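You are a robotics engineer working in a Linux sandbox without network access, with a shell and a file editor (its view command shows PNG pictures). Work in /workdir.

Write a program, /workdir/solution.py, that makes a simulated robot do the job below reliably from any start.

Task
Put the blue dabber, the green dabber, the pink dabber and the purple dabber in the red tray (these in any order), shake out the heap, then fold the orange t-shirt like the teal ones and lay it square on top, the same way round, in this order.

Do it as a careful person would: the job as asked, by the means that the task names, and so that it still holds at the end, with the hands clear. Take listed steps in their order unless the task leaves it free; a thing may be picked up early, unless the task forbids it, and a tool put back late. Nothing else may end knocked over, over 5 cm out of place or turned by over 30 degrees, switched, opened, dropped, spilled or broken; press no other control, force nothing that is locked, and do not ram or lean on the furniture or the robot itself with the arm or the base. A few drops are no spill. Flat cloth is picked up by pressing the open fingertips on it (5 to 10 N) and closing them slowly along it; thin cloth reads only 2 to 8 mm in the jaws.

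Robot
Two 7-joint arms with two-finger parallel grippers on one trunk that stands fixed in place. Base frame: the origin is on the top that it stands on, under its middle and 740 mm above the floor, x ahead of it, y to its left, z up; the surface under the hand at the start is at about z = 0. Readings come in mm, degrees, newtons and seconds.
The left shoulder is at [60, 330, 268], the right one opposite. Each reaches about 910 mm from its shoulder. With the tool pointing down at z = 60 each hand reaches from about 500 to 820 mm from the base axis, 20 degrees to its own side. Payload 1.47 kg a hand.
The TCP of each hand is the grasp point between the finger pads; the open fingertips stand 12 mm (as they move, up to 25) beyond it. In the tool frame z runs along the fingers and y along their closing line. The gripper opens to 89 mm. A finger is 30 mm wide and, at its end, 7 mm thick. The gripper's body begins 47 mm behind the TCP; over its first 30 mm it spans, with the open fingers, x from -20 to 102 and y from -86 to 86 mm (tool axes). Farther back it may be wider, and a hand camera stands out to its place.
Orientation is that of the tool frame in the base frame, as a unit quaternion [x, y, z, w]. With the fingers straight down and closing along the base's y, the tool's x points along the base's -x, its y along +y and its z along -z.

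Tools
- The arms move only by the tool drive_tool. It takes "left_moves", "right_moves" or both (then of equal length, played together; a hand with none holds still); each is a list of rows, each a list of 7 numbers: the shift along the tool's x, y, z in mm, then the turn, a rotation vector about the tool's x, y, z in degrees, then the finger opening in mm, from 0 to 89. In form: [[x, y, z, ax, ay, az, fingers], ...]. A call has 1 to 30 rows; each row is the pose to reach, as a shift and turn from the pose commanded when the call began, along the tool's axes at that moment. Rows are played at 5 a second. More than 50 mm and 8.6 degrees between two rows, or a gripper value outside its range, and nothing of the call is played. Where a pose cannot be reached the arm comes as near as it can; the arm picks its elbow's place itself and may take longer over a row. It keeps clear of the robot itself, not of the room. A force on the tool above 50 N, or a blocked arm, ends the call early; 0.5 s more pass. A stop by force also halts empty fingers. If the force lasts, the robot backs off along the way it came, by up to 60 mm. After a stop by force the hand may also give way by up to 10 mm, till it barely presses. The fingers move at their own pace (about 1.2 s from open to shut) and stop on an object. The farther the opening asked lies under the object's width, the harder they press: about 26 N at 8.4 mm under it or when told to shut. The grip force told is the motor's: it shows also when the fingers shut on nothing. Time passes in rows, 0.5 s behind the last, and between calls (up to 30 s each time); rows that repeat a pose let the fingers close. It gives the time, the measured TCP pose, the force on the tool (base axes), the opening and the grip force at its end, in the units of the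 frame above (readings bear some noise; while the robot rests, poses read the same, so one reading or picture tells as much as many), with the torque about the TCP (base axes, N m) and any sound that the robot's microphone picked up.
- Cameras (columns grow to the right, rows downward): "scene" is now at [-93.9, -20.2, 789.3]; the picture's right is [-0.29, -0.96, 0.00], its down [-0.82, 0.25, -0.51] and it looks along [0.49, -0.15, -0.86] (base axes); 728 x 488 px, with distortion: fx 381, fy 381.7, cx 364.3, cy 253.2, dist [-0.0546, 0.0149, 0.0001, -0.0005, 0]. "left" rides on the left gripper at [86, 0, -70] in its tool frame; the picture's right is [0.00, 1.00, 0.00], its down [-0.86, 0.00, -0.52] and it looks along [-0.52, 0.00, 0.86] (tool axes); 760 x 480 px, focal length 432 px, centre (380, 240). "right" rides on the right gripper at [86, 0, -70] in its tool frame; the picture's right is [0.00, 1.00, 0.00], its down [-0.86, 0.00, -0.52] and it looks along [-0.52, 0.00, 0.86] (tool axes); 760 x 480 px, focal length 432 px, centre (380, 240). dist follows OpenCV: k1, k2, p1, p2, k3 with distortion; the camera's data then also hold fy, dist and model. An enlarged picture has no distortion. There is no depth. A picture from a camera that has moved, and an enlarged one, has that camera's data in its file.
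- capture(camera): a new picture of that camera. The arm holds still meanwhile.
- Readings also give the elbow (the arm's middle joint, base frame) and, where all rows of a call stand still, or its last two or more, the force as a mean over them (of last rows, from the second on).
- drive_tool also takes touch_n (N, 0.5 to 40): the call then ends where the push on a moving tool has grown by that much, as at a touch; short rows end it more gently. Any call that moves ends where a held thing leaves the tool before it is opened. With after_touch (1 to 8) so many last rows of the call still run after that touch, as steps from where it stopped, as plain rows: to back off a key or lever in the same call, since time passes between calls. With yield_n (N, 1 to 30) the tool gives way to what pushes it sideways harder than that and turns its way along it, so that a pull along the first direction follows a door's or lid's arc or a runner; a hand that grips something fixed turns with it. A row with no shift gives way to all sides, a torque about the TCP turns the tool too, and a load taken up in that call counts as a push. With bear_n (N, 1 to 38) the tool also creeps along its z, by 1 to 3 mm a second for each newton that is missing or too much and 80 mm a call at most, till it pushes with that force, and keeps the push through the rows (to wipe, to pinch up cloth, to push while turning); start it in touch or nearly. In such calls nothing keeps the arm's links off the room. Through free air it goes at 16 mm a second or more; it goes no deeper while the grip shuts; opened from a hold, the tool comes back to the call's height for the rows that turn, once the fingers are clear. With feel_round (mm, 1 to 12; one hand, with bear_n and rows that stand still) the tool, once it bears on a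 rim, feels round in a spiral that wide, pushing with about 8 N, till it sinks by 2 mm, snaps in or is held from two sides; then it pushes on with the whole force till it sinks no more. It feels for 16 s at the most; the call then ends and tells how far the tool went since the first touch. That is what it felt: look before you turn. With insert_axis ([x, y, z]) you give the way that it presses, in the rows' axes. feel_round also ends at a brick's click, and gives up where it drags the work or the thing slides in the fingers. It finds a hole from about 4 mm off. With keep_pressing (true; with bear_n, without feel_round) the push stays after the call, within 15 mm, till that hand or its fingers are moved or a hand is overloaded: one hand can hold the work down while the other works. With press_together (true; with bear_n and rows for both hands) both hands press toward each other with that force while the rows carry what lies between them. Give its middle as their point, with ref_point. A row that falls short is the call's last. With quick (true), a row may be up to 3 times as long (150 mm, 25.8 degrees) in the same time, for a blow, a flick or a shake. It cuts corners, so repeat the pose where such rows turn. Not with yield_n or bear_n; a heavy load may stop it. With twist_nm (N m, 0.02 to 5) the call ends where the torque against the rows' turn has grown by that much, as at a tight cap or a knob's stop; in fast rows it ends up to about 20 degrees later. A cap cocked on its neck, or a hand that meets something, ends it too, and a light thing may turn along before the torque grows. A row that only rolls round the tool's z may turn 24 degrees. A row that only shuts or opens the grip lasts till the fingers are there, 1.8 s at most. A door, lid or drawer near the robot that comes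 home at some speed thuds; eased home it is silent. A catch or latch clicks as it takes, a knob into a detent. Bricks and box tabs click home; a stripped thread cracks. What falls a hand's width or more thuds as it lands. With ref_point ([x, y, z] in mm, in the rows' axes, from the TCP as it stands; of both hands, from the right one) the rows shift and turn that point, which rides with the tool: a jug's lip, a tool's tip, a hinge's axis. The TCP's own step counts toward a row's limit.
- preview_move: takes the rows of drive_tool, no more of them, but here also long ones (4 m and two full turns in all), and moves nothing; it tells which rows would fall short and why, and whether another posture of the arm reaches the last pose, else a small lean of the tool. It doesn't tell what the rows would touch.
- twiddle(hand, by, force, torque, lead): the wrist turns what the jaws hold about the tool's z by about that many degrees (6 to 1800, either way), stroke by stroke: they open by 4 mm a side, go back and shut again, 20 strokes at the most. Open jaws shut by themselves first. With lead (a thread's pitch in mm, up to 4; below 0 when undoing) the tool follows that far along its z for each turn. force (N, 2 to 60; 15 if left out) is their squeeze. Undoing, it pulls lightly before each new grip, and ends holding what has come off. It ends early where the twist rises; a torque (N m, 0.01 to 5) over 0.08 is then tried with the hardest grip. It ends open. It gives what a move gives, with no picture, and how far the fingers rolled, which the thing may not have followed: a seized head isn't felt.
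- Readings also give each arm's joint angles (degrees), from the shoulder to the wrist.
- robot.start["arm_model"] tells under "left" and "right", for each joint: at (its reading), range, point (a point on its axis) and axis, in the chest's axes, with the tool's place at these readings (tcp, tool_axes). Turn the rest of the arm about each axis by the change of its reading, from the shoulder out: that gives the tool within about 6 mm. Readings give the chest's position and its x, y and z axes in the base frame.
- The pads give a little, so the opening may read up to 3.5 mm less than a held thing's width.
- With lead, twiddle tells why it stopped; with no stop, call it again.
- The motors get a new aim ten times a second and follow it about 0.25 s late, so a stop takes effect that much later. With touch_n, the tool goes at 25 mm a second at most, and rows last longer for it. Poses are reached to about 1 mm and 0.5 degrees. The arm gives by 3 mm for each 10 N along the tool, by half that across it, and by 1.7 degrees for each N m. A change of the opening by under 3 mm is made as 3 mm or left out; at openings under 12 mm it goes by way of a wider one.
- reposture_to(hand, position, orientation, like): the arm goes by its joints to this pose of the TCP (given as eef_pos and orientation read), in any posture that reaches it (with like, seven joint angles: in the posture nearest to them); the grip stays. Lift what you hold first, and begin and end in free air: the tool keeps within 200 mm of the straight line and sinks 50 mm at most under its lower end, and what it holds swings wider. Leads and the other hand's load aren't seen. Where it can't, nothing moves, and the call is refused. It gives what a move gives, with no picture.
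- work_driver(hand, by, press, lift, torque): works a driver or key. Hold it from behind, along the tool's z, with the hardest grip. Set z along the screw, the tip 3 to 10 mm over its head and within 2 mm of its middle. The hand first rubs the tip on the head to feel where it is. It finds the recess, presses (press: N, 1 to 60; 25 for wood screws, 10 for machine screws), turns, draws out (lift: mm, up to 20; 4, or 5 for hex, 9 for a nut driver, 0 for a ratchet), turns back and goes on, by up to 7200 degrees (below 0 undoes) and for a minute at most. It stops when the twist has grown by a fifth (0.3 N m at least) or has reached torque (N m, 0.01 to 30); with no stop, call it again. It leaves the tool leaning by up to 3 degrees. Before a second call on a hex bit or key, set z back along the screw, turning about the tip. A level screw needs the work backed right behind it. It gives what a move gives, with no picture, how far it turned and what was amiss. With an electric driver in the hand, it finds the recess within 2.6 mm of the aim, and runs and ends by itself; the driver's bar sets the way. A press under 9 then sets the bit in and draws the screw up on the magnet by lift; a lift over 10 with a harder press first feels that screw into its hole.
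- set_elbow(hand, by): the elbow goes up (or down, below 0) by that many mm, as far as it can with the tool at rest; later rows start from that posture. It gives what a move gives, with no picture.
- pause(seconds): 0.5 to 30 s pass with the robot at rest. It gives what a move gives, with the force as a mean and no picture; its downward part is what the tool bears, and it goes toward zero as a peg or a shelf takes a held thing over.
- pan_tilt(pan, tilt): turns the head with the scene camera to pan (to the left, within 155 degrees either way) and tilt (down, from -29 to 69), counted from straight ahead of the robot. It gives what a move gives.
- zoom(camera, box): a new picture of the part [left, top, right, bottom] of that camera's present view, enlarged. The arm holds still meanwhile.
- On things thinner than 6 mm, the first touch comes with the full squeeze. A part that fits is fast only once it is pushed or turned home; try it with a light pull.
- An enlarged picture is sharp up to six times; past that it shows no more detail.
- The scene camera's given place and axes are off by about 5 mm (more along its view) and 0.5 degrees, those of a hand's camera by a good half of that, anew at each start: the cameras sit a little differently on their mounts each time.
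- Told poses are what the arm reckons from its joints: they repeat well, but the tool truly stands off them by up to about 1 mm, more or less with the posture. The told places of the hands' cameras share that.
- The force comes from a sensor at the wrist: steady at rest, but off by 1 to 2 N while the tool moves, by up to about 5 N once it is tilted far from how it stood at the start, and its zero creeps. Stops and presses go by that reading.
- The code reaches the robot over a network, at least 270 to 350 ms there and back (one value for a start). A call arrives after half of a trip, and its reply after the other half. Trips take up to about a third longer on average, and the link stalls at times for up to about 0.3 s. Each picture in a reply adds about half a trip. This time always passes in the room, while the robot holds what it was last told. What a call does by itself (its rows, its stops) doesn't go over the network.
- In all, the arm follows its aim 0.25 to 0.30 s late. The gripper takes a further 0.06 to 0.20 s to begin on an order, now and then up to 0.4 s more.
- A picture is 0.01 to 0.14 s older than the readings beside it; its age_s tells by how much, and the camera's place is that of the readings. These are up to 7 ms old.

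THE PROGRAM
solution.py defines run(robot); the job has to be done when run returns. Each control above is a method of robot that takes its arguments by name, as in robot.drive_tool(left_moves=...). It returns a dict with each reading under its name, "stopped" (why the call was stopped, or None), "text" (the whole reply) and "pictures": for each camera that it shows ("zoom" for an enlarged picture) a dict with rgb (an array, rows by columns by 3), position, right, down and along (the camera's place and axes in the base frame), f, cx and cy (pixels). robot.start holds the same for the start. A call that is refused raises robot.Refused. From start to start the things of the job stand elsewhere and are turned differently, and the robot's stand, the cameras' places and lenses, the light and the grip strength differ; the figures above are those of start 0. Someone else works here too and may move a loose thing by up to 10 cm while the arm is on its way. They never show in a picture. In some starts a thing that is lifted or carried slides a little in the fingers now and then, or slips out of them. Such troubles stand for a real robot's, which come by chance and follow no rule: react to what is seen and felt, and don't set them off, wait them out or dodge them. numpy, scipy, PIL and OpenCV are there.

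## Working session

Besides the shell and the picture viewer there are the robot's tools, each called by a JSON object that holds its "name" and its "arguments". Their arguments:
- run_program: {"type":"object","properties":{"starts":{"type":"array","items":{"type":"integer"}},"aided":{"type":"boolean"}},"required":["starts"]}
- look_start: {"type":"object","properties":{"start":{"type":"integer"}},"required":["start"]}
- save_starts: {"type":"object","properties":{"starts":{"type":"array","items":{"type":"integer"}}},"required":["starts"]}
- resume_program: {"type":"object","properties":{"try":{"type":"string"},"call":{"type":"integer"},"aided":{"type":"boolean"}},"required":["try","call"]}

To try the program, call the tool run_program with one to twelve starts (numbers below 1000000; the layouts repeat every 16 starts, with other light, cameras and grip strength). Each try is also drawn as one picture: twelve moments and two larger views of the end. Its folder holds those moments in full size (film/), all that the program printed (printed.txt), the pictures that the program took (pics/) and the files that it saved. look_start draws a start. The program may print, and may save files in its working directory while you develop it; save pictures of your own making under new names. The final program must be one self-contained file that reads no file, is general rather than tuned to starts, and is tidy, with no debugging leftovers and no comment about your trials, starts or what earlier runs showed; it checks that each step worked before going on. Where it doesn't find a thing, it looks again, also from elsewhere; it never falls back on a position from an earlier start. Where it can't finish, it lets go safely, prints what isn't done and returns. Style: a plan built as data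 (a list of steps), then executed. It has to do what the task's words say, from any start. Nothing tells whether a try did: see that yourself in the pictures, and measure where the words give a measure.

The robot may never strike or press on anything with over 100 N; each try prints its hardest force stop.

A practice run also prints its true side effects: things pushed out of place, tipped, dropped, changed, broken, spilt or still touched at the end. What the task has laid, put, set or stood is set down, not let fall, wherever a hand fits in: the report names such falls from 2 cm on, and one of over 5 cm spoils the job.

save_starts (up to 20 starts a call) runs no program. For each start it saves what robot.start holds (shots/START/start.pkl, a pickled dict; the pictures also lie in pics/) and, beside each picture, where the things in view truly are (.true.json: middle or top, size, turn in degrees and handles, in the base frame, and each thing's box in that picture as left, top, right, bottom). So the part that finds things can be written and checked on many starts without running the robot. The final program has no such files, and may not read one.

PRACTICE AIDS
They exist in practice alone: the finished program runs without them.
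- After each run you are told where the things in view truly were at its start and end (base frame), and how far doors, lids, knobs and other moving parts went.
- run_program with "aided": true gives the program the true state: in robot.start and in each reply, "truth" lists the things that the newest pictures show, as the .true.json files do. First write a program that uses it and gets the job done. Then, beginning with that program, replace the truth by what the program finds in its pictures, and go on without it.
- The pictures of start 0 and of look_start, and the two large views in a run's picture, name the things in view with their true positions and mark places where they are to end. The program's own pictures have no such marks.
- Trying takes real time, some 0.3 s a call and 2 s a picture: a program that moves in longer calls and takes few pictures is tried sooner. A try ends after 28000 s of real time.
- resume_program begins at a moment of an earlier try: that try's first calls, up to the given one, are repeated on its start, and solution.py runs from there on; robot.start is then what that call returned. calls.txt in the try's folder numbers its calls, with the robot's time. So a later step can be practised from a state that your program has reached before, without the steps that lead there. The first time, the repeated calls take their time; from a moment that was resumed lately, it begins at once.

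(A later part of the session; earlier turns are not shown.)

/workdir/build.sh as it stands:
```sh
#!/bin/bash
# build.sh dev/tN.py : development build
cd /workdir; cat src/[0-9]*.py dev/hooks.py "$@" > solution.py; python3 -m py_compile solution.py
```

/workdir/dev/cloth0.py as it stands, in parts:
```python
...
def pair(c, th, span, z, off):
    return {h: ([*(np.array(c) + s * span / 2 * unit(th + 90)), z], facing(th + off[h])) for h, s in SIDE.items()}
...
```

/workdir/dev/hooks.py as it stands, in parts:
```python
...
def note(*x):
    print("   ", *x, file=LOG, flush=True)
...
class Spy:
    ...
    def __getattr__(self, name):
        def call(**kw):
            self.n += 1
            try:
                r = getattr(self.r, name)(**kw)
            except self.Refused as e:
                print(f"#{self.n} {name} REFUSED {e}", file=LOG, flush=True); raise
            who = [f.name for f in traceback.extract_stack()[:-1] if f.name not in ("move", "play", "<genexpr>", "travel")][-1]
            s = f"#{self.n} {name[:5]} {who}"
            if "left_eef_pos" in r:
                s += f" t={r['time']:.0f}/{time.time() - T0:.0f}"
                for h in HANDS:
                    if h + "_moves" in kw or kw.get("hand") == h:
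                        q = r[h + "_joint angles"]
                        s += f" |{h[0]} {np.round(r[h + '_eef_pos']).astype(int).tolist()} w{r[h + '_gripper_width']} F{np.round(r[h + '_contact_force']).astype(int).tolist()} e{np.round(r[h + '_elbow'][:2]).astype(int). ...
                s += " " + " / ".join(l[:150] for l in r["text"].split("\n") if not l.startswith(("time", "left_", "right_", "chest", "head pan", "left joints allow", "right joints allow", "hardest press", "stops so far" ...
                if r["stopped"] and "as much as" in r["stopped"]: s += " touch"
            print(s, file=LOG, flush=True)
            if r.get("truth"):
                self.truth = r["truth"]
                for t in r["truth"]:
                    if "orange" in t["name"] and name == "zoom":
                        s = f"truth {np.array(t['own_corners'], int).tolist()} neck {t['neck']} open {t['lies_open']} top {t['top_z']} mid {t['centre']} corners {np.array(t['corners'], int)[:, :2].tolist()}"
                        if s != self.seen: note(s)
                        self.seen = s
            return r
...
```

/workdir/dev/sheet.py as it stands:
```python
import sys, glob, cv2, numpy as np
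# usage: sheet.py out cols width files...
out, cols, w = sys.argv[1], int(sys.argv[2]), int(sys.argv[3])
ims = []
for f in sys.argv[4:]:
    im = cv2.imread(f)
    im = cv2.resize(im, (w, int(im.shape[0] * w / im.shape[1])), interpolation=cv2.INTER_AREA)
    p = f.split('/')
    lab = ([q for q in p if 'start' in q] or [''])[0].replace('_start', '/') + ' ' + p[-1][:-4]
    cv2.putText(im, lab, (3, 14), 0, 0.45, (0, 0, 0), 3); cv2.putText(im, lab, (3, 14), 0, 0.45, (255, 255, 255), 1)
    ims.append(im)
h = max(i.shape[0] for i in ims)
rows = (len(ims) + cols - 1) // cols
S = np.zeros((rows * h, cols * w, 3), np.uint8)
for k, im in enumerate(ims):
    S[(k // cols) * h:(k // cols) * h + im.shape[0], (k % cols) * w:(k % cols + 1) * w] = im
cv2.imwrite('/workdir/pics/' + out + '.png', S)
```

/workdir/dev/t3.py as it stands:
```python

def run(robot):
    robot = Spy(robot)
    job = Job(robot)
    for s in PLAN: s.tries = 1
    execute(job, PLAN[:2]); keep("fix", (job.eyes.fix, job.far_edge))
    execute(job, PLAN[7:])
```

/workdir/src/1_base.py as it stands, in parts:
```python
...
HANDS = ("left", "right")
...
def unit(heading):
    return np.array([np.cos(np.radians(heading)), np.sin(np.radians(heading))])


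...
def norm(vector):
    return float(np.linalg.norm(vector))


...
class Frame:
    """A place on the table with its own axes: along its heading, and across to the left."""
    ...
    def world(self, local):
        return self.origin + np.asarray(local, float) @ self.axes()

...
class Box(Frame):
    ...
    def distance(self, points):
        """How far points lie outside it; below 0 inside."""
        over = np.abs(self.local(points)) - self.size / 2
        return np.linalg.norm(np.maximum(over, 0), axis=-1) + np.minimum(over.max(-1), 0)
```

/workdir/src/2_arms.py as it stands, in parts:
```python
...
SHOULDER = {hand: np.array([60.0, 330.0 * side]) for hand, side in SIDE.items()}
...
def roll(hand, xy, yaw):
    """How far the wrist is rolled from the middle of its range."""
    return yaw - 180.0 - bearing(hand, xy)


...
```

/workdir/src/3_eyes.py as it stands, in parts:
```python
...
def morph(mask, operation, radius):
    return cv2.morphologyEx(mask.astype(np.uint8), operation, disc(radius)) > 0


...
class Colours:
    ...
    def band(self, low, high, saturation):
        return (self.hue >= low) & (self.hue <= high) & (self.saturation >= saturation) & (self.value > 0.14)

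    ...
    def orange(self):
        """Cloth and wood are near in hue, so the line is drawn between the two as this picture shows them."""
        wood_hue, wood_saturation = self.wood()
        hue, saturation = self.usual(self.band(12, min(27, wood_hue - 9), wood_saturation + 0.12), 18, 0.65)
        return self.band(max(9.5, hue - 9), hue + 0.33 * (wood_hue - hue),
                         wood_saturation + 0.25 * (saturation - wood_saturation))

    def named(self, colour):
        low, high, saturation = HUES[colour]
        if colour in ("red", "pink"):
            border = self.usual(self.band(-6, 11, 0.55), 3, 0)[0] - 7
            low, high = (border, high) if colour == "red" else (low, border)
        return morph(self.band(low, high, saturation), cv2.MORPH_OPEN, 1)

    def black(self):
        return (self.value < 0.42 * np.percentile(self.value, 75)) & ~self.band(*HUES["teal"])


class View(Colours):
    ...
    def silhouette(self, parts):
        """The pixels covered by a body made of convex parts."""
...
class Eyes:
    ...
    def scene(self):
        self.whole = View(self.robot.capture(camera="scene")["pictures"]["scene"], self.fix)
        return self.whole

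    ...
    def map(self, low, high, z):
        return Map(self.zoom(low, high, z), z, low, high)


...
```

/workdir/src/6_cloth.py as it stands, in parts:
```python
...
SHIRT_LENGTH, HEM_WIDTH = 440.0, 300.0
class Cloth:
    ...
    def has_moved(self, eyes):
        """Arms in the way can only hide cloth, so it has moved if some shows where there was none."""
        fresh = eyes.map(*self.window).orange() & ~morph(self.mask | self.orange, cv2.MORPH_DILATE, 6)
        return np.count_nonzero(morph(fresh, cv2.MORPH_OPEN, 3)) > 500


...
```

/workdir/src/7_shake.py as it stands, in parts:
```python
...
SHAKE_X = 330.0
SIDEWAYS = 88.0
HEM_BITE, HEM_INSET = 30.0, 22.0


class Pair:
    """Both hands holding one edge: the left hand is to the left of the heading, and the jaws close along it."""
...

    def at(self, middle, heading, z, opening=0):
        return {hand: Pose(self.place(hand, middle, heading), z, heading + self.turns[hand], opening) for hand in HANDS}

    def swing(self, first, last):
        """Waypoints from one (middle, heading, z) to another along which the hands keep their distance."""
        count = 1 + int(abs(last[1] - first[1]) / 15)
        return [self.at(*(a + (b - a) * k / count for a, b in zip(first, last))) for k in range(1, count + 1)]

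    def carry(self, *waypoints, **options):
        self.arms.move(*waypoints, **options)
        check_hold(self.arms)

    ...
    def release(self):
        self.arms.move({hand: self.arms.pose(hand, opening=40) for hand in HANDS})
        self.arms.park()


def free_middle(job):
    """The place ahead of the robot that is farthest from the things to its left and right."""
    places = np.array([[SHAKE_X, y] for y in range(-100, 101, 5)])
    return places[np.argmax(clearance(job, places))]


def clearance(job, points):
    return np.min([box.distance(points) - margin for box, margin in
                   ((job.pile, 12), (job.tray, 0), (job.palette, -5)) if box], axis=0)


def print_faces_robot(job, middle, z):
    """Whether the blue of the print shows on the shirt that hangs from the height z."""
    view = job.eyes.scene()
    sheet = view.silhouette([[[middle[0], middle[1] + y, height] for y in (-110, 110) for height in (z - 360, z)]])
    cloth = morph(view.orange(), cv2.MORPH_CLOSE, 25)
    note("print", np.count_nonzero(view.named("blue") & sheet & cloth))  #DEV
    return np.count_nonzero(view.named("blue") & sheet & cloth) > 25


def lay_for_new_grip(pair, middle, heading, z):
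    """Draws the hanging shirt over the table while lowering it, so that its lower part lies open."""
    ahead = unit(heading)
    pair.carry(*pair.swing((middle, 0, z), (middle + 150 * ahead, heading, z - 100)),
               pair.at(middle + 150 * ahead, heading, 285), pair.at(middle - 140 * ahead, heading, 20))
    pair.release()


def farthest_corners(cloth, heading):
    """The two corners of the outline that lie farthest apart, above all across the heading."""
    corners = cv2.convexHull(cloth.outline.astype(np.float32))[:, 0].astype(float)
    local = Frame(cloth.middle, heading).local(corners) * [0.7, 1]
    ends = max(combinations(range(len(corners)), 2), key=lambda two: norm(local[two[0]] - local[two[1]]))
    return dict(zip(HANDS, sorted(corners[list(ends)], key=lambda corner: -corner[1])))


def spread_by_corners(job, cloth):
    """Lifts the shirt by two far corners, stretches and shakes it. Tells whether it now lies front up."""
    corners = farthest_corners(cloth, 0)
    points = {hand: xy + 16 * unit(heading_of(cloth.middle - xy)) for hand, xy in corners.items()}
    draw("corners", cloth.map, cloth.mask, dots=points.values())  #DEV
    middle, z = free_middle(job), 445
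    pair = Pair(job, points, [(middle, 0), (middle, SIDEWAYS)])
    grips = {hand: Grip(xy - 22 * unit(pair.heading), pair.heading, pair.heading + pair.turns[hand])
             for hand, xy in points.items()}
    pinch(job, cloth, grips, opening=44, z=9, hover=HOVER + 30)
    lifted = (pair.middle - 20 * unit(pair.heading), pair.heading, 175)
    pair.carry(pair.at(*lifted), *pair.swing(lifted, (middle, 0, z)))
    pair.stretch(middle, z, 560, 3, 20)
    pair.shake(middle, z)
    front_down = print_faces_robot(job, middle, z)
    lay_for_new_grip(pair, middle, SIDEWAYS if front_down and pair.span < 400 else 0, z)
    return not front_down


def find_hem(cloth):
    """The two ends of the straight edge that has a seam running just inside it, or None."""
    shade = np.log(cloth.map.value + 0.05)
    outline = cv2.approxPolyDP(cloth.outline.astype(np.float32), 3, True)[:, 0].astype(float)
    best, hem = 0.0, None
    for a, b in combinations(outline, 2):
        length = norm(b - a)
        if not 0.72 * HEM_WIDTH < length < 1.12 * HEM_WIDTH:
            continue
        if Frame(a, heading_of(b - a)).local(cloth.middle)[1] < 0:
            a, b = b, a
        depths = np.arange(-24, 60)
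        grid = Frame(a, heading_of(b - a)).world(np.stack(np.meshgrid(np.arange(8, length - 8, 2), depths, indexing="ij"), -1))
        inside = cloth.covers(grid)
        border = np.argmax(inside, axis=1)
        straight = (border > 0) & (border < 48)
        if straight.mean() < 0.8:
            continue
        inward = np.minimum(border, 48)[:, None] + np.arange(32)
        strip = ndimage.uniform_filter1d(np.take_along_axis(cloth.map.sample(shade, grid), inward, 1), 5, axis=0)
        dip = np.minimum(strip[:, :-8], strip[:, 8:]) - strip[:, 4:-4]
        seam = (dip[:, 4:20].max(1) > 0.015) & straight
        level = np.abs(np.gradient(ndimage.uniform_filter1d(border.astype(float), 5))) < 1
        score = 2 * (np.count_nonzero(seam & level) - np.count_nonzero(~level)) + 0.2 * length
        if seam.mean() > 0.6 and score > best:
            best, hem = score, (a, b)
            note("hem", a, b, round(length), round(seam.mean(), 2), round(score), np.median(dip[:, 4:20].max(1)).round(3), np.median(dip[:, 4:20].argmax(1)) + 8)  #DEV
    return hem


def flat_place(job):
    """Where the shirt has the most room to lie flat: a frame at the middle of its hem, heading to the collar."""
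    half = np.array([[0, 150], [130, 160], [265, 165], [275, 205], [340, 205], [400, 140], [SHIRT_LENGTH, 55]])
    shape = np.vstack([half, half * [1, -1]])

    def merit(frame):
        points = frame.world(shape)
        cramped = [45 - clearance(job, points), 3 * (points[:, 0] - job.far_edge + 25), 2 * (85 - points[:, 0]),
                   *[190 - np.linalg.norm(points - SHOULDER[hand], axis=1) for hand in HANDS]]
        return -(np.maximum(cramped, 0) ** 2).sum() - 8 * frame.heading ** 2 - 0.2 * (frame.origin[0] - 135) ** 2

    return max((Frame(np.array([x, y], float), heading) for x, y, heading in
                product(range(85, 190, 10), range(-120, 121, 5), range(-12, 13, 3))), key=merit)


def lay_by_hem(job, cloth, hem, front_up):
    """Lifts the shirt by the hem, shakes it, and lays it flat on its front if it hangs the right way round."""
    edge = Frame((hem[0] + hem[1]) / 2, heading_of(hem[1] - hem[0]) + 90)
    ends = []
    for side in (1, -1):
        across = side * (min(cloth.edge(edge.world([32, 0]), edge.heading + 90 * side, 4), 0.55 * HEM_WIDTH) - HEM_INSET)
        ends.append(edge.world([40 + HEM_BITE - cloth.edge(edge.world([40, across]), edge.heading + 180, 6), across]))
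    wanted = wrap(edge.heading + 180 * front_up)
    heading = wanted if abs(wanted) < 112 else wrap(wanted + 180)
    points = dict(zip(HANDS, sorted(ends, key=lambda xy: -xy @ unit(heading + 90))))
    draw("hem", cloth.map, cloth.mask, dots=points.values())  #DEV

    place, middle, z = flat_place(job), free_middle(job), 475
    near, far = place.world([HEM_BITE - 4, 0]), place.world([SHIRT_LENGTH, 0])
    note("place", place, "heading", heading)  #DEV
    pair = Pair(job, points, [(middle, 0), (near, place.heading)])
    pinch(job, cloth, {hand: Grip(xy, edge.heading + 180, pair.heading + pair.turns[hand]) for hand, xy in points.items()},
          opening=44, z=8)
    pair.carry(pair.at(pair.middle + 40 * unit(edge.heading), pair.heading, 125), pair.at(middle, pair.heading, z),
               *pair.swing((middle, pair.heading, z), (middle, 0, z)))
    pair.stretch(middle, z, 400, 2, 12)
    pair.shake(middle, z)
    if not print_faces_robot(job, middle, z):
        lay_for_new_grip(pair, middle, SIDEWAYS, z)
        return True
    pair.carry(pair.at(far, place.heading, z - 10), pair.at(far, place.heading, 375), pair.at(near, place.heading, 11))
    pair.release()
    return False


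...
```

{"name": "run_program", "arguments": {"starts": [0,5,6,7], "aided": true}}

```text
start 0: the program ran to its end; ended at 36 s after 25 calls; force stops 0; side effects: none; picture: runs/013_start0/film.png
truly, at the start (base frame, mm): dabber middle [461.0, -480.0, 31.0], turned -93.0 degrees; red tray top [264.0, -322.0, 4.0], turned 93.0 degrees; dabber middle [465.0, -400.0, 31.0], turned -93.0 degrees; dabber middle [389.0, -476.0, 31.0], turned -93.0 degrees; dabber middle [393.0, -396.0, 31.0], turned -93.0 degrees; orange t-shirt middle [305.0, -37.0, 33.0], its own corners (two of the hem, then the upper outer ends) [[231.0, -35.0, 2.0], [295.0, -30.0, 2.0], [346.0, -134.0, 1.0], [248.0, 41.0, 1.0]], the middle of its top edge [394.0, -54.0, 2.0], 20% lying open; white palette middle [427.0, -438.0, 5.0], turned 87.0 degrees; red tray middle [264.0, -322.0, 15.0], turned 93.0 degrees; folded teal t-shirt middle [365.0, 315.0, 31.0], turned 118.0 degrees; grey shirt tray middle [98.0, -604.0, 43.0], turned 88.0 degrees
truly, at the end (base frame, mm): dabber middle [461.0, -480.0, 31.0], turned -93.0 degrees; red tray top [264.0, -322.0, 4.0], turned 93.0 degrees; dabber middle [465.0, -400.0, 31.0], turned -93.0 degrees; dabber middle [389.0, -476.0, 31.0], turned -93.0 degrees; dabber middle [393.0, -396.0, 31.0], turned -93.0 degrees; orange t-shirt middle [305.0, -37.0, 33.0], its own corners (two of the hem, then the upper outer ends) [[231.0, -35.0, 2.0], [295.0, -30.0, 2.0], [346.0, -134.0, 1.0], [248.0, 41.0, 1.0]], the middle of its top edge [394.0, -54.0, 2.0], 20% lying open; folded teal t-shirt middle [365.0, 315.0, 31.0], turned 118.0 degrees; white palette middle [427.0, -438.0, 5.0], turned 87.0 degrees; folded teal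 t-shirt middle [359.0, 311.0, 10.0], turned 116.0 degrees; red tray middle [264.0, -322.0, 15.0], turned 93.0 degrees
shake out the heap and lay the shirt flat: the shirt has been moved
Not done: shake out the heap and lay the shirt flat; fold in the left side; fold in the right side; fold the shirt in half; lay it on the teal pile; see that it lies square on the pile

start 5: the program crashed; ended at 58 s after 31 calls; force stops 0; side effects: smock is still touched; picture: runs/013_start5/film.png
truly, at the start (base frame, mm): dabber middle [403.0, -346.0, 31.0], turned 157.0 degrees; red tray top [249.0, -317.0, 4.0], turned 88.0 degrees; dabber middle [477.0, -377.0, 31.0], turned 157.0 degrees; dabber middle [431.0, -279.0, 31.0], turned 157.0 degrees; dabber middle [505.0, -311.0, 31.0], turned 157.0 degrees; orange t-shirt middle [295.0, -53.0, 33.0], its own corners (two of the hem, then the upper outer ends) [[369.0, -55.0, 2.0], [305.0, -60.0, 2.0], [254.0, 44.0, 1.0], [352.0, -131.0, 1.0]], the middle of its top edge [206.0, -36.0, 2.0], 20% lying open; white palette middle [454.0, -328.0, 5.0], turned -23.0 degrees; red tray middle [249.0, -317.0, 15.0], turned 88.0 degrees
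truly, at the end (base frame, mm): dabber middle [403.0, -346.0, 31.0], turned 157.0 degrees; red tray top [248.0, -316.0, 4.0], turned 88.0 degrees; dabber middle [477.0, -377.0, 31.0], turned 157.0 degrees; dabber middle [431.0, -279.0, 31.0], turned 157.0 degrees; dabber middle [505.0, -311.0, 31.0], turned 157.0 degrees; orange t-shirt middle [267.0, -87.0, 10.0], its own corners (two of the hem, then the upper outer ends) [[465.0, -234.0, 8.0], [460.0, 67.0, 12.0], [177.0, 150.0, 10.0], [194.0, -264.0, 29.0]], the middle of its top edge [259.0, -81.0, 2.0], 69% lying open; red tray middle [248.0, -316.0, 15.0], turned 88.0 degrees; folded teal t-shirt middle [338.0, 247.0, 10.0], turned 100.0 degrees; folded teal t-shirt middle [349.0, 259.0, 31.0], turned 102.0 degrees; white palette middle [454.0, -328.0, 5.0], turned -23.0 degrees; grey shirt tray middle [64.0, -611.0, 43.0], turned 87.0 degrees
dle, SIDEWAYS if front_down and pair.span < 400 else 0, z)
    ~~~~~~~~~~~~~~~~^^^^^^^^^^^^^^^^^^^^^^^^^^^^^^^^^^^^^^^^^^^^^^^^^^^^^^^^^^^^^^^^^^^^
  File "solution.py", line 921, in lay_for_new_grip
    pair.carry(*pair.swing((middle, 0, z), (middle + 150 * ahead, heading, z - 100)),
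    ~~~~~~~~~~^^^^^^^^^^^^^^^^^^^^^^^^^^^^^^^^^^^^^^^^^^^^^^^^^^^^^^^^^^^^^^^^^^^^^^^
               pair.at(middle + 150 * ahead, heading, 285), pair.at(middle - 140 * ahead, heading, 20))
               ^^^^^^^^^^^^^^^^^^^^^^^^^^^^^^^^^^^^^^^^^^^^^^^^^^^^^^^^^^^^^^^^^^^^^^^^^^^^^^^^^^^^^^^^
  File "solution.py", line 880, in carry
    self.arms.move(*waypoints, **options)
    ~~~~~~~~~~~~~~^^^^^^^^^^^^^^^^^^^^^^^
  File "solution.py", line 211, in move
    return any(self.play({hand: states[i:i + 30] for hand, states in rows.items()}, options)
               for i in range(0, count, 30))
  File "solution.py", line 211, in <genexpr>
    return any(self.play({hand: states[i:i + 30] for hand, states in rows.items()}, options)
               ~~~~~~~~~^^^^^^^^^^^^^^^^^^^^^^^^^^^^^^^^^^^^^^^^^^^^^^^^^^^^^^^^^^^^^^^^^^^^
  File "solution.py", line 231, in play
    raise Setback(stopped or "a hand fell short of its pose")
<run_path>.Setback: a hand fell short of its pose

During handling of the above exception, another exception occurred:

Traceback (most recent call last):
  File "solution.py", line 1281, in run
    execute(job, PLAN[7:])
    ~~~~~~~^^^^^^^^^^^^^^^
  File "solution.py", line 1207, in execute
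    let_go(job)
    ~~~~~~^^^^^
  File "solution.py", line 1190, in let_go
    arms.move({hand: arms.pose(hand, opening=50) for hand in HANDS})
    ~~~~~~~~~^^^^^^^^^^^^^^^^^^^^^^^^^^^^^^^^^^^^^^^^^^^^^^^^^^^^^^^
  File "solution.py", line 211, in move
    return any(self.play({hand: states[i:i + 30] for hand, states in rows.items()}, options)
  File "solution.py", line 211, in <genexpr>
    return any(self.play({hand: states[i:i + 30] for hand, states in rows.items()}, options)
               ~~~~~~~~~^^^^^^^^^^^^^^^^^^^^^^^^^^^^^^^^^^^^^^^^^^^^^^^^^^^^^^^^^^^^^^^^^^^^
  File "solution.py", line 231, in play
    raise Setback(stopped or "a hand fell short of its pose")
<run_path>.Setback: a hand fell short of its pose

start 6: the program ran to its end; ended at 83 s after 45 calls; force stops 0; side effects: none; picture: runs/013_start6/film.png
truly, at the start (base frame, mm): dabber middle [543.0, -245.0, 31.0], turned 59.0 degrees; red tray top [314.0, -367.0, 4.0], turned 97.0 degrees; dabber middle [503.0, -314.0, 31.0], turned 59.0 degrees; dabber middle [605.0, -282.0, 31.0], turned 59.0 degrees; dabber middle [565.0, -351.0, 31.0], turned 59.0 degrees; orange t-shirt middle [395.0, -53.0, 33.0], its own corners (two of the hem, then the upper outer ends) [[469.0, -55.0, 2.0], [405.0, -60.0, 2.0], [354.0, 44.0, 1.0], [452.0, -131.0, 1.0]], the middle of its top edge [306.0, -36.0, 2.0], 20% lying open; red tray middle [314.0, -367.0, 15.0], turned 97.0 degrees; white palette middle [554.0, -298.0, 5.0], turned -121.0 degrees; grey shirt tray middle [206.0, -610.0, 43.0], turned 89.0 degrees
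truly, at the end (base frame, mm): dabber middle [543.0, -245.0, 31.0], turned 59.0 degrees; red tray top [314.0, -367.0, 4.0], turned 97.0 degrees; dabber middle [503.0, -314.0, 31.0], turned 59.0 degrees; dabber middle [605.0, -282.0, 31.0], turned 59.0 degrees; dabber middle [565.0, -351.0, 31.0], turned 59.0 degrees; orange t-shirt middle [260.0, -76.0, 8.0], its own corners (two of the hem, then the upper outer ends) [[459.0, -227.0, 3.0], [458.0, 75.0, 12.0], [166.0, 158.0, 2.0], [183.0, -252.0, 14.0]], the middle of its top edge [240.0, -73.0, 2.0], 71% lying open; folded teal t-shirt middle [448.0, 339.0, 31.0], turned 116.0 degrees; folded teal t-shirt middle [441.0, 334.0, 10.0], turned 113.0 degrees; red tray middle [314.0, -367.0, 15.0], turned 97.0 degrees; white palette middle [554.0, -298.0, 5.0], turned -121.0 degrees; grey shirt tray middle [206.0, -610.0, 43.0], turned 89.0 degrees
shake out the heap and lay the shirt flat: the shirt has been moved
Not done: shake out the heap and lay the shirt flat; fold in the left side; fold in the right side; fold the shirt in half; lay it on the teal pile; see that it lies square on the pile

start 7: the program ran to its end; ended at 102 s after 53 calls; force stops 0; side effects: none; picture: runs/013_start7/film.png
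truly, at the start (base frame, mm): dabber middle [543.0, -319.0, 31.0], turned -74.0 degrees; red tray top [259.0, -260.0, 4.0], turned 62.0 degrees; dabber middle [521.0, -242.0, 31.0], turned -74.0 degrees; dabber middle [474.0, -339.0, 31.0], turned -74.0 degrees; dabber middle [452.0, -262.0, 31.0], turned -74.0 degrees; orange t-shirt middle [355.0, 13.0, 33.0], its own corners (two of the hem, then the upper outer ends) [[281.0, 15.0, 2.0], [345.0, 20.0, 2.0], [396.0, -84.0, 1.0], [298.0, 91.0, 1.0]], the middle of its top edge [444.0, -4.0, 2.0], 20% lying open; grey shirt tray middle [127.0, -553.0, 43.0], turned 89.0 degrees; white palette middle [497.0, -290.0, 5.0], turned 106.0 degrees; red tray middle [259.0, -260.0, 15.0], turned 62.0 degrees
truly, at the end (base frame, mm): dabber middle [543.0, -319.0, 31.0], turned -74.0 degrees; red tray top [259.0, -260.0, 4.0], turned 62.0 degrees; dabber middle [521.0, -242.0, 31.0], turned -74.0 degrees; dabber middle [474.0, -339.0, 31.0], turned -74.0 degrees; dabber middle [452.0, -262.0, 31.0], turned -74.0 degrees; orange t-shirt middle [344.0, 136.0, 19.0], its own corners (two of the hem, then the upper outer ends) [[467.0, 52.0, 48.0], [209.0, 145.0, 33.0], [156.0, 188.0, 11.0], [494.0, 81.0, 3.0]], the middle of its top edge [347.0, 182.0, 2.0], 27% lying open; folded teal t-shirt middle [381.0, 295.0, 31.0], turned 89.0 degrees; folded teal t-shirt middle [371.0, 294.0, 10.0], turned 86.0 degrees; white palette middle [497.0, -290.0, 5.0], turned 106.0 degrees; red tray middle [259.0, -260.0, 15.0], turned 62.0 degrees; grey shirt tray middle [127.0, -553.0, 43.0], turned 89.0 degrees
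shake out the heap and lay the shirt flat: a hand fell short of its pose
Not done: shake out the heap and lay the shirt flat; fold in the left side; fold in the right side; fold the shirt in half; lay it on the teal pile; see that it lies square on the pile
```

```bash
cd /workdir; tail -n 12 runs/013_start5/log.txt | cut -c1-420; echo; tail -n 34 runs/013_start7/log.txt | grep -v "zoom zoom"| cut -c1-420; python3 dev/sheet.py a 4 470 $(ls runs/013_start0/pics/*zoom.png | tail -1) $(ls runs/013_start6/pics/*zoom.png | tail -2) runs/013_start7/d0*.png $(ls runs/013_start7/film/* | tail -3); ls runs/013_start7/film/
```

```text
#23 drive pinch t=35/39 |l [256,41,55] w44.4 F[0,0,0] e[82,298] j2,-94 |r [358,-131,56] w44.4 F[0,0,0] e[98,-305] j1,3 
#24 drive pinch t=36/46 |l [256,41,33] w43.9 F[0,0,0] e[94,280] j2,-94 |r [358,-132,34] w44.4 F[0,0,0] e[116,-294] j1,3 
#25 drive pinch t=39/64 |l [241,30,27] w4.3 F[2,0,6] e[96,272] j4,-90 |r [344,-140,30] w5.5 F[2,2,7] e[107,-298] j2,3 
#26 drive carry t=43/85 |l [328,51,466] w4.1 F[0,0,0] e[61,340] j-7,-133 |r [330,-150,466] w4.8 F[0,0,0] e[-3,-352] j6,31 
#27 drive carry t=48/110 |l [329,157,466] w4.3 F[0,-3,0] e[24,398] j-13,-140 |r [330,-256,467] w4.8 F[0,3,0] e[-35,-373] j-4,18  touch
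    span 412.90289681172146
#28 drive carry t=50/122 |l [330,147,470] w4.1 F[0,-1,0] e[26,391] j-12,-140 |r [330,-247,470] w4.8 F[0,1,0] e[-34,-368] j-2,19 
#29 captu scene
    print 0
#30 drive carry t=55/148 |l [193,148,45] w4.1 F[0,-1,0] e[19,406] j-6,-122 |r [204,-242,58] w4.8 F[6,-6,34] e[-52,-387] j4,30 
    SETBACK a hand fell short of its pose
#31 drive let_go t=58/169 |l [192,148,45] w50.4 F[0,0,0] e[19,406] j-6,-122 |r [196,-246,48] w54.0 F[2,0,9] e[-52,-388] j4,30 

#33 repos park t=62/178 |r [430,-380,296] w39.5 F[0,0,0] e[6,-326] j-2,-7 
#34 repos park t=64/180 |l [429,382,296] w39.5 F[0,0,0] e[5,327] j-2,-8 
    truth [[131, 102, 3], [428, 131, 10], [528, -125, 10], [114, -123, 15]] neck [313.0, -34.0, 6.0] open 0.61 top 37.0 mid [290.0, -58.0, 9.0] corners [[533, -129], [428, 131], [131, 102], [104, -165]]
    tray [ 255.1 -257.   -28. ]
    palette Box(origin=array([ 495.8, -290.3]), heading=np.float64(14.75), size=array([138.5, 158.5]), height=0.0)
    pile Box(origin=array([381.7, 295. ]), heading=-0.4542694091796875, size=array([229., 189.]), height=42.0) 40.74003415754014
    flat? Frame(origin=array([110.3, -21.4]), heading=np.float64(3.6456823906850975)) hem [72.13811233088536, 46.857034168644695] widths [254.6 257.4 258.4 259.6 260.5 266.7 268.6 270.7 269.7 274.6] top [350.7 329.9 330.9 329.5 330.2] False
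    hem [430. 130.] [214. 114.] 217 1.0 245 0.063 14.0
    hem [430. 130.] [177. 113.] 254 1.0 289 0.06 14.0
    hem [430. 130.] [131. 103.] 300 1.0 346 0.063 14.0
    hem [430. 130.] [125.  97.] 307 1.0 353 0.064 14.0
    place Frame(origin=array([105.,   5.]), heading=-9) heading -83.82480644308316
#40 repos pinch t=69/189 |l [409,124,145] w39.5 F[0,0,0] e[80,317] j1,-54 
#41 repos pinch t=72/191 |r [135,96,146] w39.5 F[0,0,0] e[68,-281] j10,-16 
#43 drive pinch t=75/193 |l [410,124,55] w43.7 F[0,0,0] e[134,288] j2,-53 |r [136,95,54] w43.7 F[0,0,0] e[88,-228] j10,-14 
#44 drive pinch t=76/197 |l [410,125,33] w43.7 F[0,0,0] e[149,280] j2,-53 |r [136,95,34] w43.7 F[0,0,0] e[94,-214] j10,-13 
#45 drive pinch t=79/208 |l [411,106,27] w4.4 F[-4,2,7] e[159,270] j2,-50 |r [141,79,27] w3.9 F[4,2,6] e[93,-220] j10,-13 
#46 drive carry t=84/234 |l [329,144,497] w4.4 F[0,-3,-1] e[12,351] j4,33 |r [330,-129,497] w3.1 F[0,3,-1] e[68,-391] j-26,-134 
#47 drive carry t=86/240 |l [328,147,498] w3.6 F[0,-4,-1] e[10,352] j4,32 |r [330,-133,497] w3.1 F[0,4,0] e[67,-394] j-26,-134  touch
    span 280.40678750986166
#48 drive carry t=88/251 |l [331,140,500] w3.6 F[0,-3,0] e[16,345] j6,33 |r [330,-130,500] w3.1 F[0,2,0] e[67,-394] j-26,-132 
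#49 captu scene
    print 0
#50 drive carry t=93/274 |l [208,170,415] w3.6 F[2,-1,-1] e[-134,345] j18,98 |r [460,74,420] w3.1 F[-2,0,0] e[290,-227] j126,-176 right hand out of reach, approached as far as the arm can: row 11 (row 11: joint 7 at its end (1 is at the shoulder); short by 16.0 mm and 4.0 degrees
    SETBACK a hand fell short of its pose
#51 drive let_go t=95/283 |l [207,170,417] w49.9 F[0,0,0] e[-133,345] j18,98 |r [460,73,421] w50.4 F[0,0,0] e[290,-228] j125,-175 
#52 repos park t=99/291 |r [430,-380,295] w50.4 F[0,0,0] e[8,-323] j0,-8 
#53 repos park t=102/293 |l [431,380,295] w49.9 F[0,0,0] e[8,324] j-1,-7 
00_0s.png
01_9s.png
02_14s.png
03_22s.png
04_34s.png
05_47s.png
06_50s.png
07_62s.png
08_75s.png
09_89s.png
10_95s.png
11_102s.png
```

View /workdir/pics/a.png

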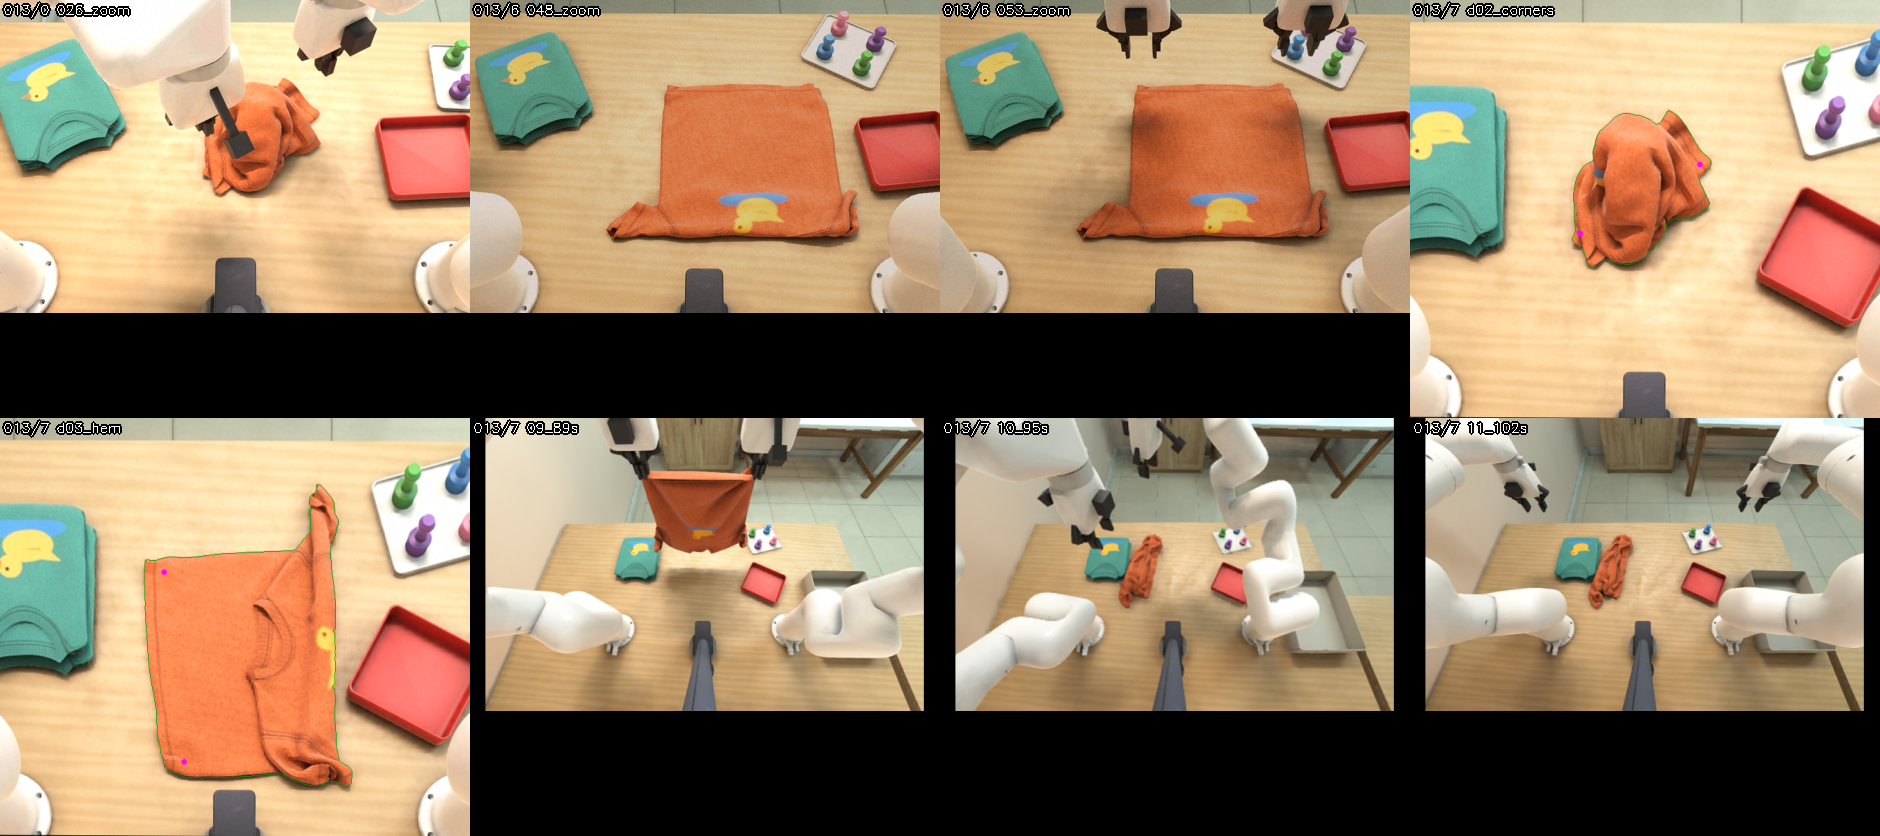

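```bash
cd /workdir; python3 - <<'E'
s=open('src/3_eyes.py').read()
s=s.replace('''    def black(self):''','''    def printed(self):
        """The yellow and blue of the shirts' print; in the shade its blue is nearly grey."""
        return self.band(32, 62, 0.6) | ((self.rgb[..., 2] > 0.95 * self.rgb[..., 0]) & (self.value > 0.2))

    def black(self):''')
open('src/3_eyes.py','w').write(s)
s=open('src/6_cloth.py').read()
s=s.replace('''        fresh = eyes.map(*self.window).orange() & ~morph(self.mask | self.orange, cv2.MORPH_DILATE, 6)
''','''        now = eyes.map(*self.window)
        fresh = now.orange() & ~now.black() & ~morph(self.mask | self.orange | self.map.named("red"), cv2.MORPH_DILATE, 6)
        note("fresh", np.count_nonzero(morph(fresh, cv2.MORPH_OPEN, 3)))  #DEV
''')
open('src/6_cloth.py','w').write(s)
s=open('src/7_shake.py').read()
i,j=s.index('def free_middle'),s.index('def farthest_corners')
s=s[:i]+'''def clearance(job, points):
    return np.min([box.distance(points) - margin for box, margin in
                   ((job.pile, 12), (job.tray, 0), (job.palette, -5)) if box], axis=0)


def roomiest_place(job, half_shape, wish, headings):
    """A frame near the wished place in which a symmetric shape has the most room.

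    half_shape lists (along, across, room wanted); headings gives a cost for each heading that may be used.
    """
    shape = np.vstack([half_shape, np.multiply(half_shape, [1, -1, 1])])
    origins = wish + np.array(list(product(range(-60, 61, 10), range(-120, 121, 5))), float)
    options = []
    for heading, cost in headings.items():
        points = origins[:, None] + Frame(np.zeros(2), heading).world(shape[:, :2])
        cramped = [(shape[:, 2] - clearance(job, points)) * shape[:, 2] / 40,
                   3 * (points[..., 0] - job.far_edge + 25), 2 * (88 - points[..., 0]),
                   *[2 * (185 - np.linalg.norm(points - SHOULDER[hand], axis=-1)) for hand in HANDS]]
        costs = cost + (np.maximum(cramped, 0) ** 2).sum((0, 2)) + (origins - wish) ** 2 @ [0.2, 0.03]
        options.append((costs.min(), Frame(origins[np.argmin(costs)], heading)))
    note("place", min(options, key=lambda option: option[0]))  #DEV
    return min(options, key=lambda option: option[0])[1]


def free_middle(job):
    return roomiest_place(job, [(0, 200, 40)], [SHAKE_X, 0], {0: 0}).origin * [0, 1] + [SHAKE_X, 0]


def print_faces_robot(job, middle, z):
    """Whether the print shows on the shirt that hangs from the height z."""
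    view = job.eyes.scene()
    sheet = view.silhouette([[[middle[0], middle[1] + y, height] for y in (-110, 110) for height in (z - 360, z)]])
    cloth = ndimage.binary_fill_holes(morph(view.orange() & ~view.black(), cv2.MORPH_CLOSE, 5))
    note("print", np.count_nonzero(morph(view.printed() & sheet & cloth, cv2.MORPH_OPEN, 1)))  #DEV
    return np.count_nonzero(morph(view.printed() & sheet & cloth, cv2.MORPH_OPEN, 1)) > 40


def lay_for_new_grip(job, pair, middle, z, sideways):
    """Draws the hanging shirt over the table while lowering it, so that its lower part lies open."""
    heading = min((SIDEWAYS, -SIDEWAYS), key=lambda turn: pair.strain(middle, turn) - turn / 10) if sideways else 0
    span = min(pair.span, 340)
    place = roomiest_place(job, [(0, span / 2, 60), (140, 150, 20), (275, 145, 40)], middle - 140 * unit(heading),
                           {heading + turn: 4 * turn ** 2 for turn in range(-15, 16, 5)})
    start = place.world([290, 0])
    way = [*pair.swing((middle, 0, z), (start, place.heading, z - 100)), pair.at(start, place.heading, 285),
           pair.at(place.world([70, 0]), place.heading, 95)]
    pair.span = span
    pair.carry(*way, pair.at(place.world([25, 0]), place.heading, 70), pair.at(place.origin, place.heading, 22))
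    pair.release()


'''+s[j:]
s=s.replace('''    lay_for_new_grip(pair, middle, SIDEWAYS if front_down and pair.span < 400 else 0, z)''','''    lay_for_new_grip(job, pair, middle, z, sideways=front_down and pair.span < 430)''')
s=s.replace('''        lay_for_new_grip(pair, middle, SIDEWAYS, z)''','''        lay_for_new_grip(job, pair, middle, z, sideways=True)''')
i,j=s.index('def flat_place'),s.index('def lay_by_hem')
s=s[:i]+s[j:]
s=s.replace('''    place, middle, z = flat_place(job), free_middle(job), 475
''','''    place = roomiest_place(job, SHIRT_OUTLINE, [135, 0], {turn: 8 * turn ** 2 for turn in range(-12, 13, 3)})
    middle, z = free_middle(job), 475
''')
s=s.replace('''HEM_BITE, HEM_INSET = 30.0, 22.0
''','''HEM_BITE, HEM_INSET = 30.0, 22.0
SHIRT_OUTLINE = [(0, 150, 40), (130, 160, 25), (265, 165, 25), (275, 205, 30), (340, 205, 45), (400, 140, 25),
                 (SHIRT_LENGTH, 55, 25)]       # one half, from the hem: along, across, room wanted
''')
s=s.replace('''    def at(self, middle''','''    def strain(self, middle, heading):
        return max(abs(roll(hand, self.place(hand, middle, heading), heading + self.turns[hand])) for hand in HANDS)

    def at(self, middle''')
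s=s.replace('''            note("hem", a, b,''','''            None and note("hem", a, b,''')
open('src/7_shake.py','w').write(s)
E
sed -i 's/s += " " + " \/ ".join(l\[:150\]/s += " " + " \/ ".join(l[:190]/; s/            print(s, file=LOG, flush=True)/            if name not in ("zoom", "capture"): print(s, file=LOG, flush=True)/' dev/hooks.py
./build.sh dev/t3.py
```

```text
(no output)
```

{"name": "run_program", "arguments": {"starts": [0,5,6,7], "aided": true}}

```text
start 0: the program ran to its end; ended at 331 s after 168 calls; force stops 0; side effects: none; picture: runs/014_start0/film.png
truly, at the start (base frame, mm): dabber middle [461.0, -480.0, 31.0], turned -93.0 degrees; red tray top [264.0, -322.0, 4.0], turned 93.0 degrees; dabber middle [465.0, -400.0, 31.0], turned -93.0 degrees; dabber middle [389.0, -476.0, 31.0], turned -93.0 degrees; dabber middle [393.0, -396.0, 31.0], turned -93.0 degrees; orange t-shirt middle [305.0, -37.0, 33.0], its own corners (two of the hem, then the upper outer ends) [[231.0, -35.0, 2.0], [295.0, -30.0, 2.0], [346.0, -134.0, 1.0], [248.0, 41.0, 1.0]], the middle of its top edge [394.0, -54.0, 2.0], 20% lying open; white palette middle [427.0, -438.0, 5.0], turned 87.0 degrees; red tray middle [264.0, -322.0, 15.0], turned 93.0 degrees; folded teal t-shirt middle [365.0, 315.0, 31.0], turned 118.0 degrees; grey shirt tray middle [98.0, -604.0, 43.0], turned 88.0 degrees
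truly, at the end (base frame, mm): dabber middle [461.0, -480.0, 31.0], turned -93.0 degrees; red tray top [259.0, -324.0, 4.0], turned 94.0 degrees; dabber middle [465.0, -400.0, 31.0], turned -93.0 degrees; dabber middle [389.0, -476.0, 31.0], turned -93.0 degrees; dabber middle [393.0, -396.0, 31.0], turned -93.0 degrees; orange t-shirt middle [290.0, 4.0, 7.0], its own corners (two of the hem, then the upper outer ends) [[317.0, -44.0, 2.0], [194.0, -234.0, 20.0], [504.0, -98.0, 14.0], [209.0, 176.0, 35.0]], the middle of its top edge [403.0, 141.0, 3.0], 67% lying open; folded teal t-shirt middle [365.0, 317.0, 31.0], turned 118.0 degrees; white palette middle [427.0, -438.0, 5.0], turned 87.0 degrees; folded teal t-shirt middle [358.0, 312.0, 10.0], turned 115.0 degrees; red tray middle [259.0, -324.0, 15.0], turned 94.0 degrees
shake out the heap and lay the shirt flat: a hand fell short of its pose
Not done: shake out the heap and lay the shirt flat; fold in the left side; fold in the right side; fold the shirt in half; lay it on the teal pile; see that it lies square on the pile

start 5: the program ran to its end; ended at 325 s after 169 calls; force stops 0; side effects: none; picture: runs/014_start5/film.png
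truly, at the start (base frame, mm): dabber middle [403.0, -346.0, 31.0], turned 157.0 degrees; red tray top [249.0, -317.0, 4.0], turned 88.0 degrees; dabber middle [477.0, -377.0, 31.0], turned 157.0 degrees; dabber middle [431.0, -279.0, 31.0], turned 157.0 degrees; dabber middle [505.0, -311.0, 31.0], turned 157.0 degrees; orange t-shirt middle [295.0, -53.0, 33.0], its own corners (two of the hem, then the upper outer ends) [[369.0, -55.0, 2.0], [305.0, -60.0, 2.0], [254.0, 44.0, 1.0], [352.0, -131.0, 1.0]], the middle of its top edge [206.0, -36.0, 2.0], 20% lying open; white palette middle [454.0, -328.0, 5.0], turned -23.0 degrees; red tray middle [249.0, -317.0, 15.0], turned 88.0 degrees
truly, at the end (base frame, mm): dabber middle [403.0, -345.0, 31.0], turned 157.0 degrees; red tray top [261.0, -317.0, 4.0], turned 82.0 degrees; dabber middle [477.0, -377.0, 31.0], turned 157.0 degrees; dabber middle [431.0, -279.0, 31.0], turned 157.0 degrees; dabber middle [505.0, -310.0, 31.0], turned 157.0 degrees; orange t-shirt middle [271.0, 13.0, 11.0], its own corners (two of the hem, then the upper outer ends) [[437.0, -65.0, 18.0], [274.0, -199.0, 6.0], [393.0, 4.0, 1.0], [301.0, 176.0, 57.0]], the middle of its top edge [203.0, 172.0, 13.0], 45% lying open; white palette middle [454.0, -328.0, 5.0], turned -23.0 degrees; folded teal t-shirt middle [349.0, 259.0, 31.0], turned 102.0 degrees; folded teal t-shirt middle [338.0, 247.0, 10.0], turned 100.0 degrees; red tray middle [261.0, -317.0, 15.0], turned 82.0 degrees
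shake out the heap and lay the shirt flat: stopped in row 4 (right hand): the held thing left the tool; the commanded pose is now the measured one
Not done: shake out the heap and lay the shirt flat; fold in the left side; fold in the right side; fold the shirt in half; lay it on the teal pile; see that it lies square on the pile

start 6: the program ran to its end; ended at 375 s after 193 calls; force stops 0; side effects: none; picture: runs/014_start6/film.png
truly, at the start (base frame, mm): dabber middle [543.0, -245.0, 31.0], turned 59.0 degrees; red tray top [314.0, -367.0, 4.0], turned 97.0 degrees; dabber middle [503.0, -314.0, 31.0], turned 59.0 degrees; dabber middle [605.0, -282.0, 31.0], turned 59.0 degrees; dabber middle [565.0, -351.0, 31.0], turned 59.0 degrees; orange t-shirt middle [395.0, -53.0, 33.0], its own corners (two of the hem, then the upper outer ends) [[469.0, -55.0, 2.0], [405.0, -60.0, 2.0], [354.0, 44.0, 1.0], [452.0, -131.0, 1.0]], the middle of its top edge [306.0, -36.0, 2.0], 20% lying open; red tray middle [314.0, -367.0, 15.0], turned 97.0 degrees; white palette middle [554.0, -298.0, 5.0], turned -121.0 degrees; grey shirt tray middle [206.0, -610.0, 43.0], turned 89.0 degrees
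truly, at the end (base frame, mm): dabber middle [543.0, -245.0, 31.0], turned 59.0 degrees; red tray top [314.0, -367.0, 4.0], turned 97.0 degrees; dabber middle [503.0, -314.0, 31.0], turned 59.0 degrees; dabber middle [605.0, -282.0, 31.0], turned 59.0 degrees; dabber middle [565.0, -351.0, 31.0], turned 59.0 degrees; orange t-shirt middle [338.0, 145.0, 22.0], its own corners (two of the hem, then the upper outer ends) [[485.0, 200.0, 2.0], [435.0, 150.0, 1.0], [300.0, 47.0, 2.0], [186.0, 157.0, 35.0]], the middle of its top edge [204.0, 141.0, 4.0], 29% lying open; folded teal t-shirt middle [448.0, 339.0, 31.0], turned 116.0 degrees; folded teal t-shirt middle [441.0, 334.0, 10.0], turned 113.0 degrees; red tray middle [314.0, -367.0, 15.0], turned 97.0 degrees; white palette middle [554.0, -298.0, 5.0], turned -121.0 degrees; grey shirt tray middle [206.0, -610.0, 43.0], turned 89.0 degrees
shake out the heap and lay the shirt flat: stopped in row 16 (left hand): the arm was blocked (upper arm on something outside); the commanded pose is now the measured one
Not done: shake out the heap and lay the shirt flat; fold in the left side; fold in the right side; fold the shirt in half; lay it on the teal pile; see that it lies square on the pile

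start 7: the program ran to its end; ended at 80 s after 47 calls; force stops 1, the hardest at 50 N; side effects: none; picture: runs/014_start7/film.png
truly, at the start (base frame, mm): dabber middle [543.0, -319.0, 31.0], turned -74.0 degrees; red tray top [259.0, -260.0, 4.0], turned 62.0 degrees; dabber middle [521.0, -242.0, 31.0], turned -74.0 degrees; dabber middle [474.0, -339.0, 31.0], turned -74.0 degrees; dabber middle [452.0, -262.0, 31.0], turned -74.0 degrees; orange t-shirt middle [355.0, 13.0, 33.0], its own corners (two of the hem, then the upper outer ends) [[281.0, 15.0, 2.0], [345.0, 20.0, 2.0], [396.0, -84.0, 1.0], [298.0, 91.0, 1.0]], the middle of its top edge [444.0, -4.0, 2.0], 20% lying open; grey shirt tray middle [127.0, -553.0, 43.0], turned 89.0 degrees; white palette middle [497.0, -290.0, 5.0], turned 106.0 degrees; red tray middle [259.0, -260.0, 15.0], turned 62.0 degrees
truly, at the end (base frame, mm): dabber middle [543.0, -319.0, 31.0], turned -74.0 degrees; red tray top [259.0, -260.0, 4.0], turned 62.0 degrees; dabber middle [521.0, -242.0, 31.0], turned -74.0 degrees; dabber middle [474.0, -339.0, 31.0], turned -74.0 degrees; dabber middle [452.0, -262.0, 31.0], turned -74.0 degrees; orange t-shirt middle [256.0, 26.0, 10.0], its own corners (two of the hem, then the upper outer ends) [[412.0, 188.0, 4.0], [446.0, -108.0, 10.0], [171.0, -199.0, 13.0], [185.0, 181.0, 16.0]], the middle of its top edge [280.0, 10.0, 6.0], 59% lying open; folded teal t-shirt middle [382.0, 294.0, 31.0], turned 89.0 degrees; folded teal t-shirt middle [371.0, 294.0, 10.0], turned 86.0 degrees; white palette middle [497.0, -290.0, 5.0], turned 106.0 degrees; red tray middle [259.0, -260.0, 15.0], turned 62.0 degrees; grey shirt tray middle [127.0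, -553.0, 43.0], turned 89.0 degrees
shake out the heap and lay the shirt flat: stopped in row 5 (left hand): the force on the tool passed its limit at 50 N (the readings are from after the stop); the commanded pose is now the measured one
Not done: shake out the heap and lay the shirt flat; fold in the left side; fold in the right side; fold the shirt in half; lay it on the teal pile; see that it lies square on the pile
```

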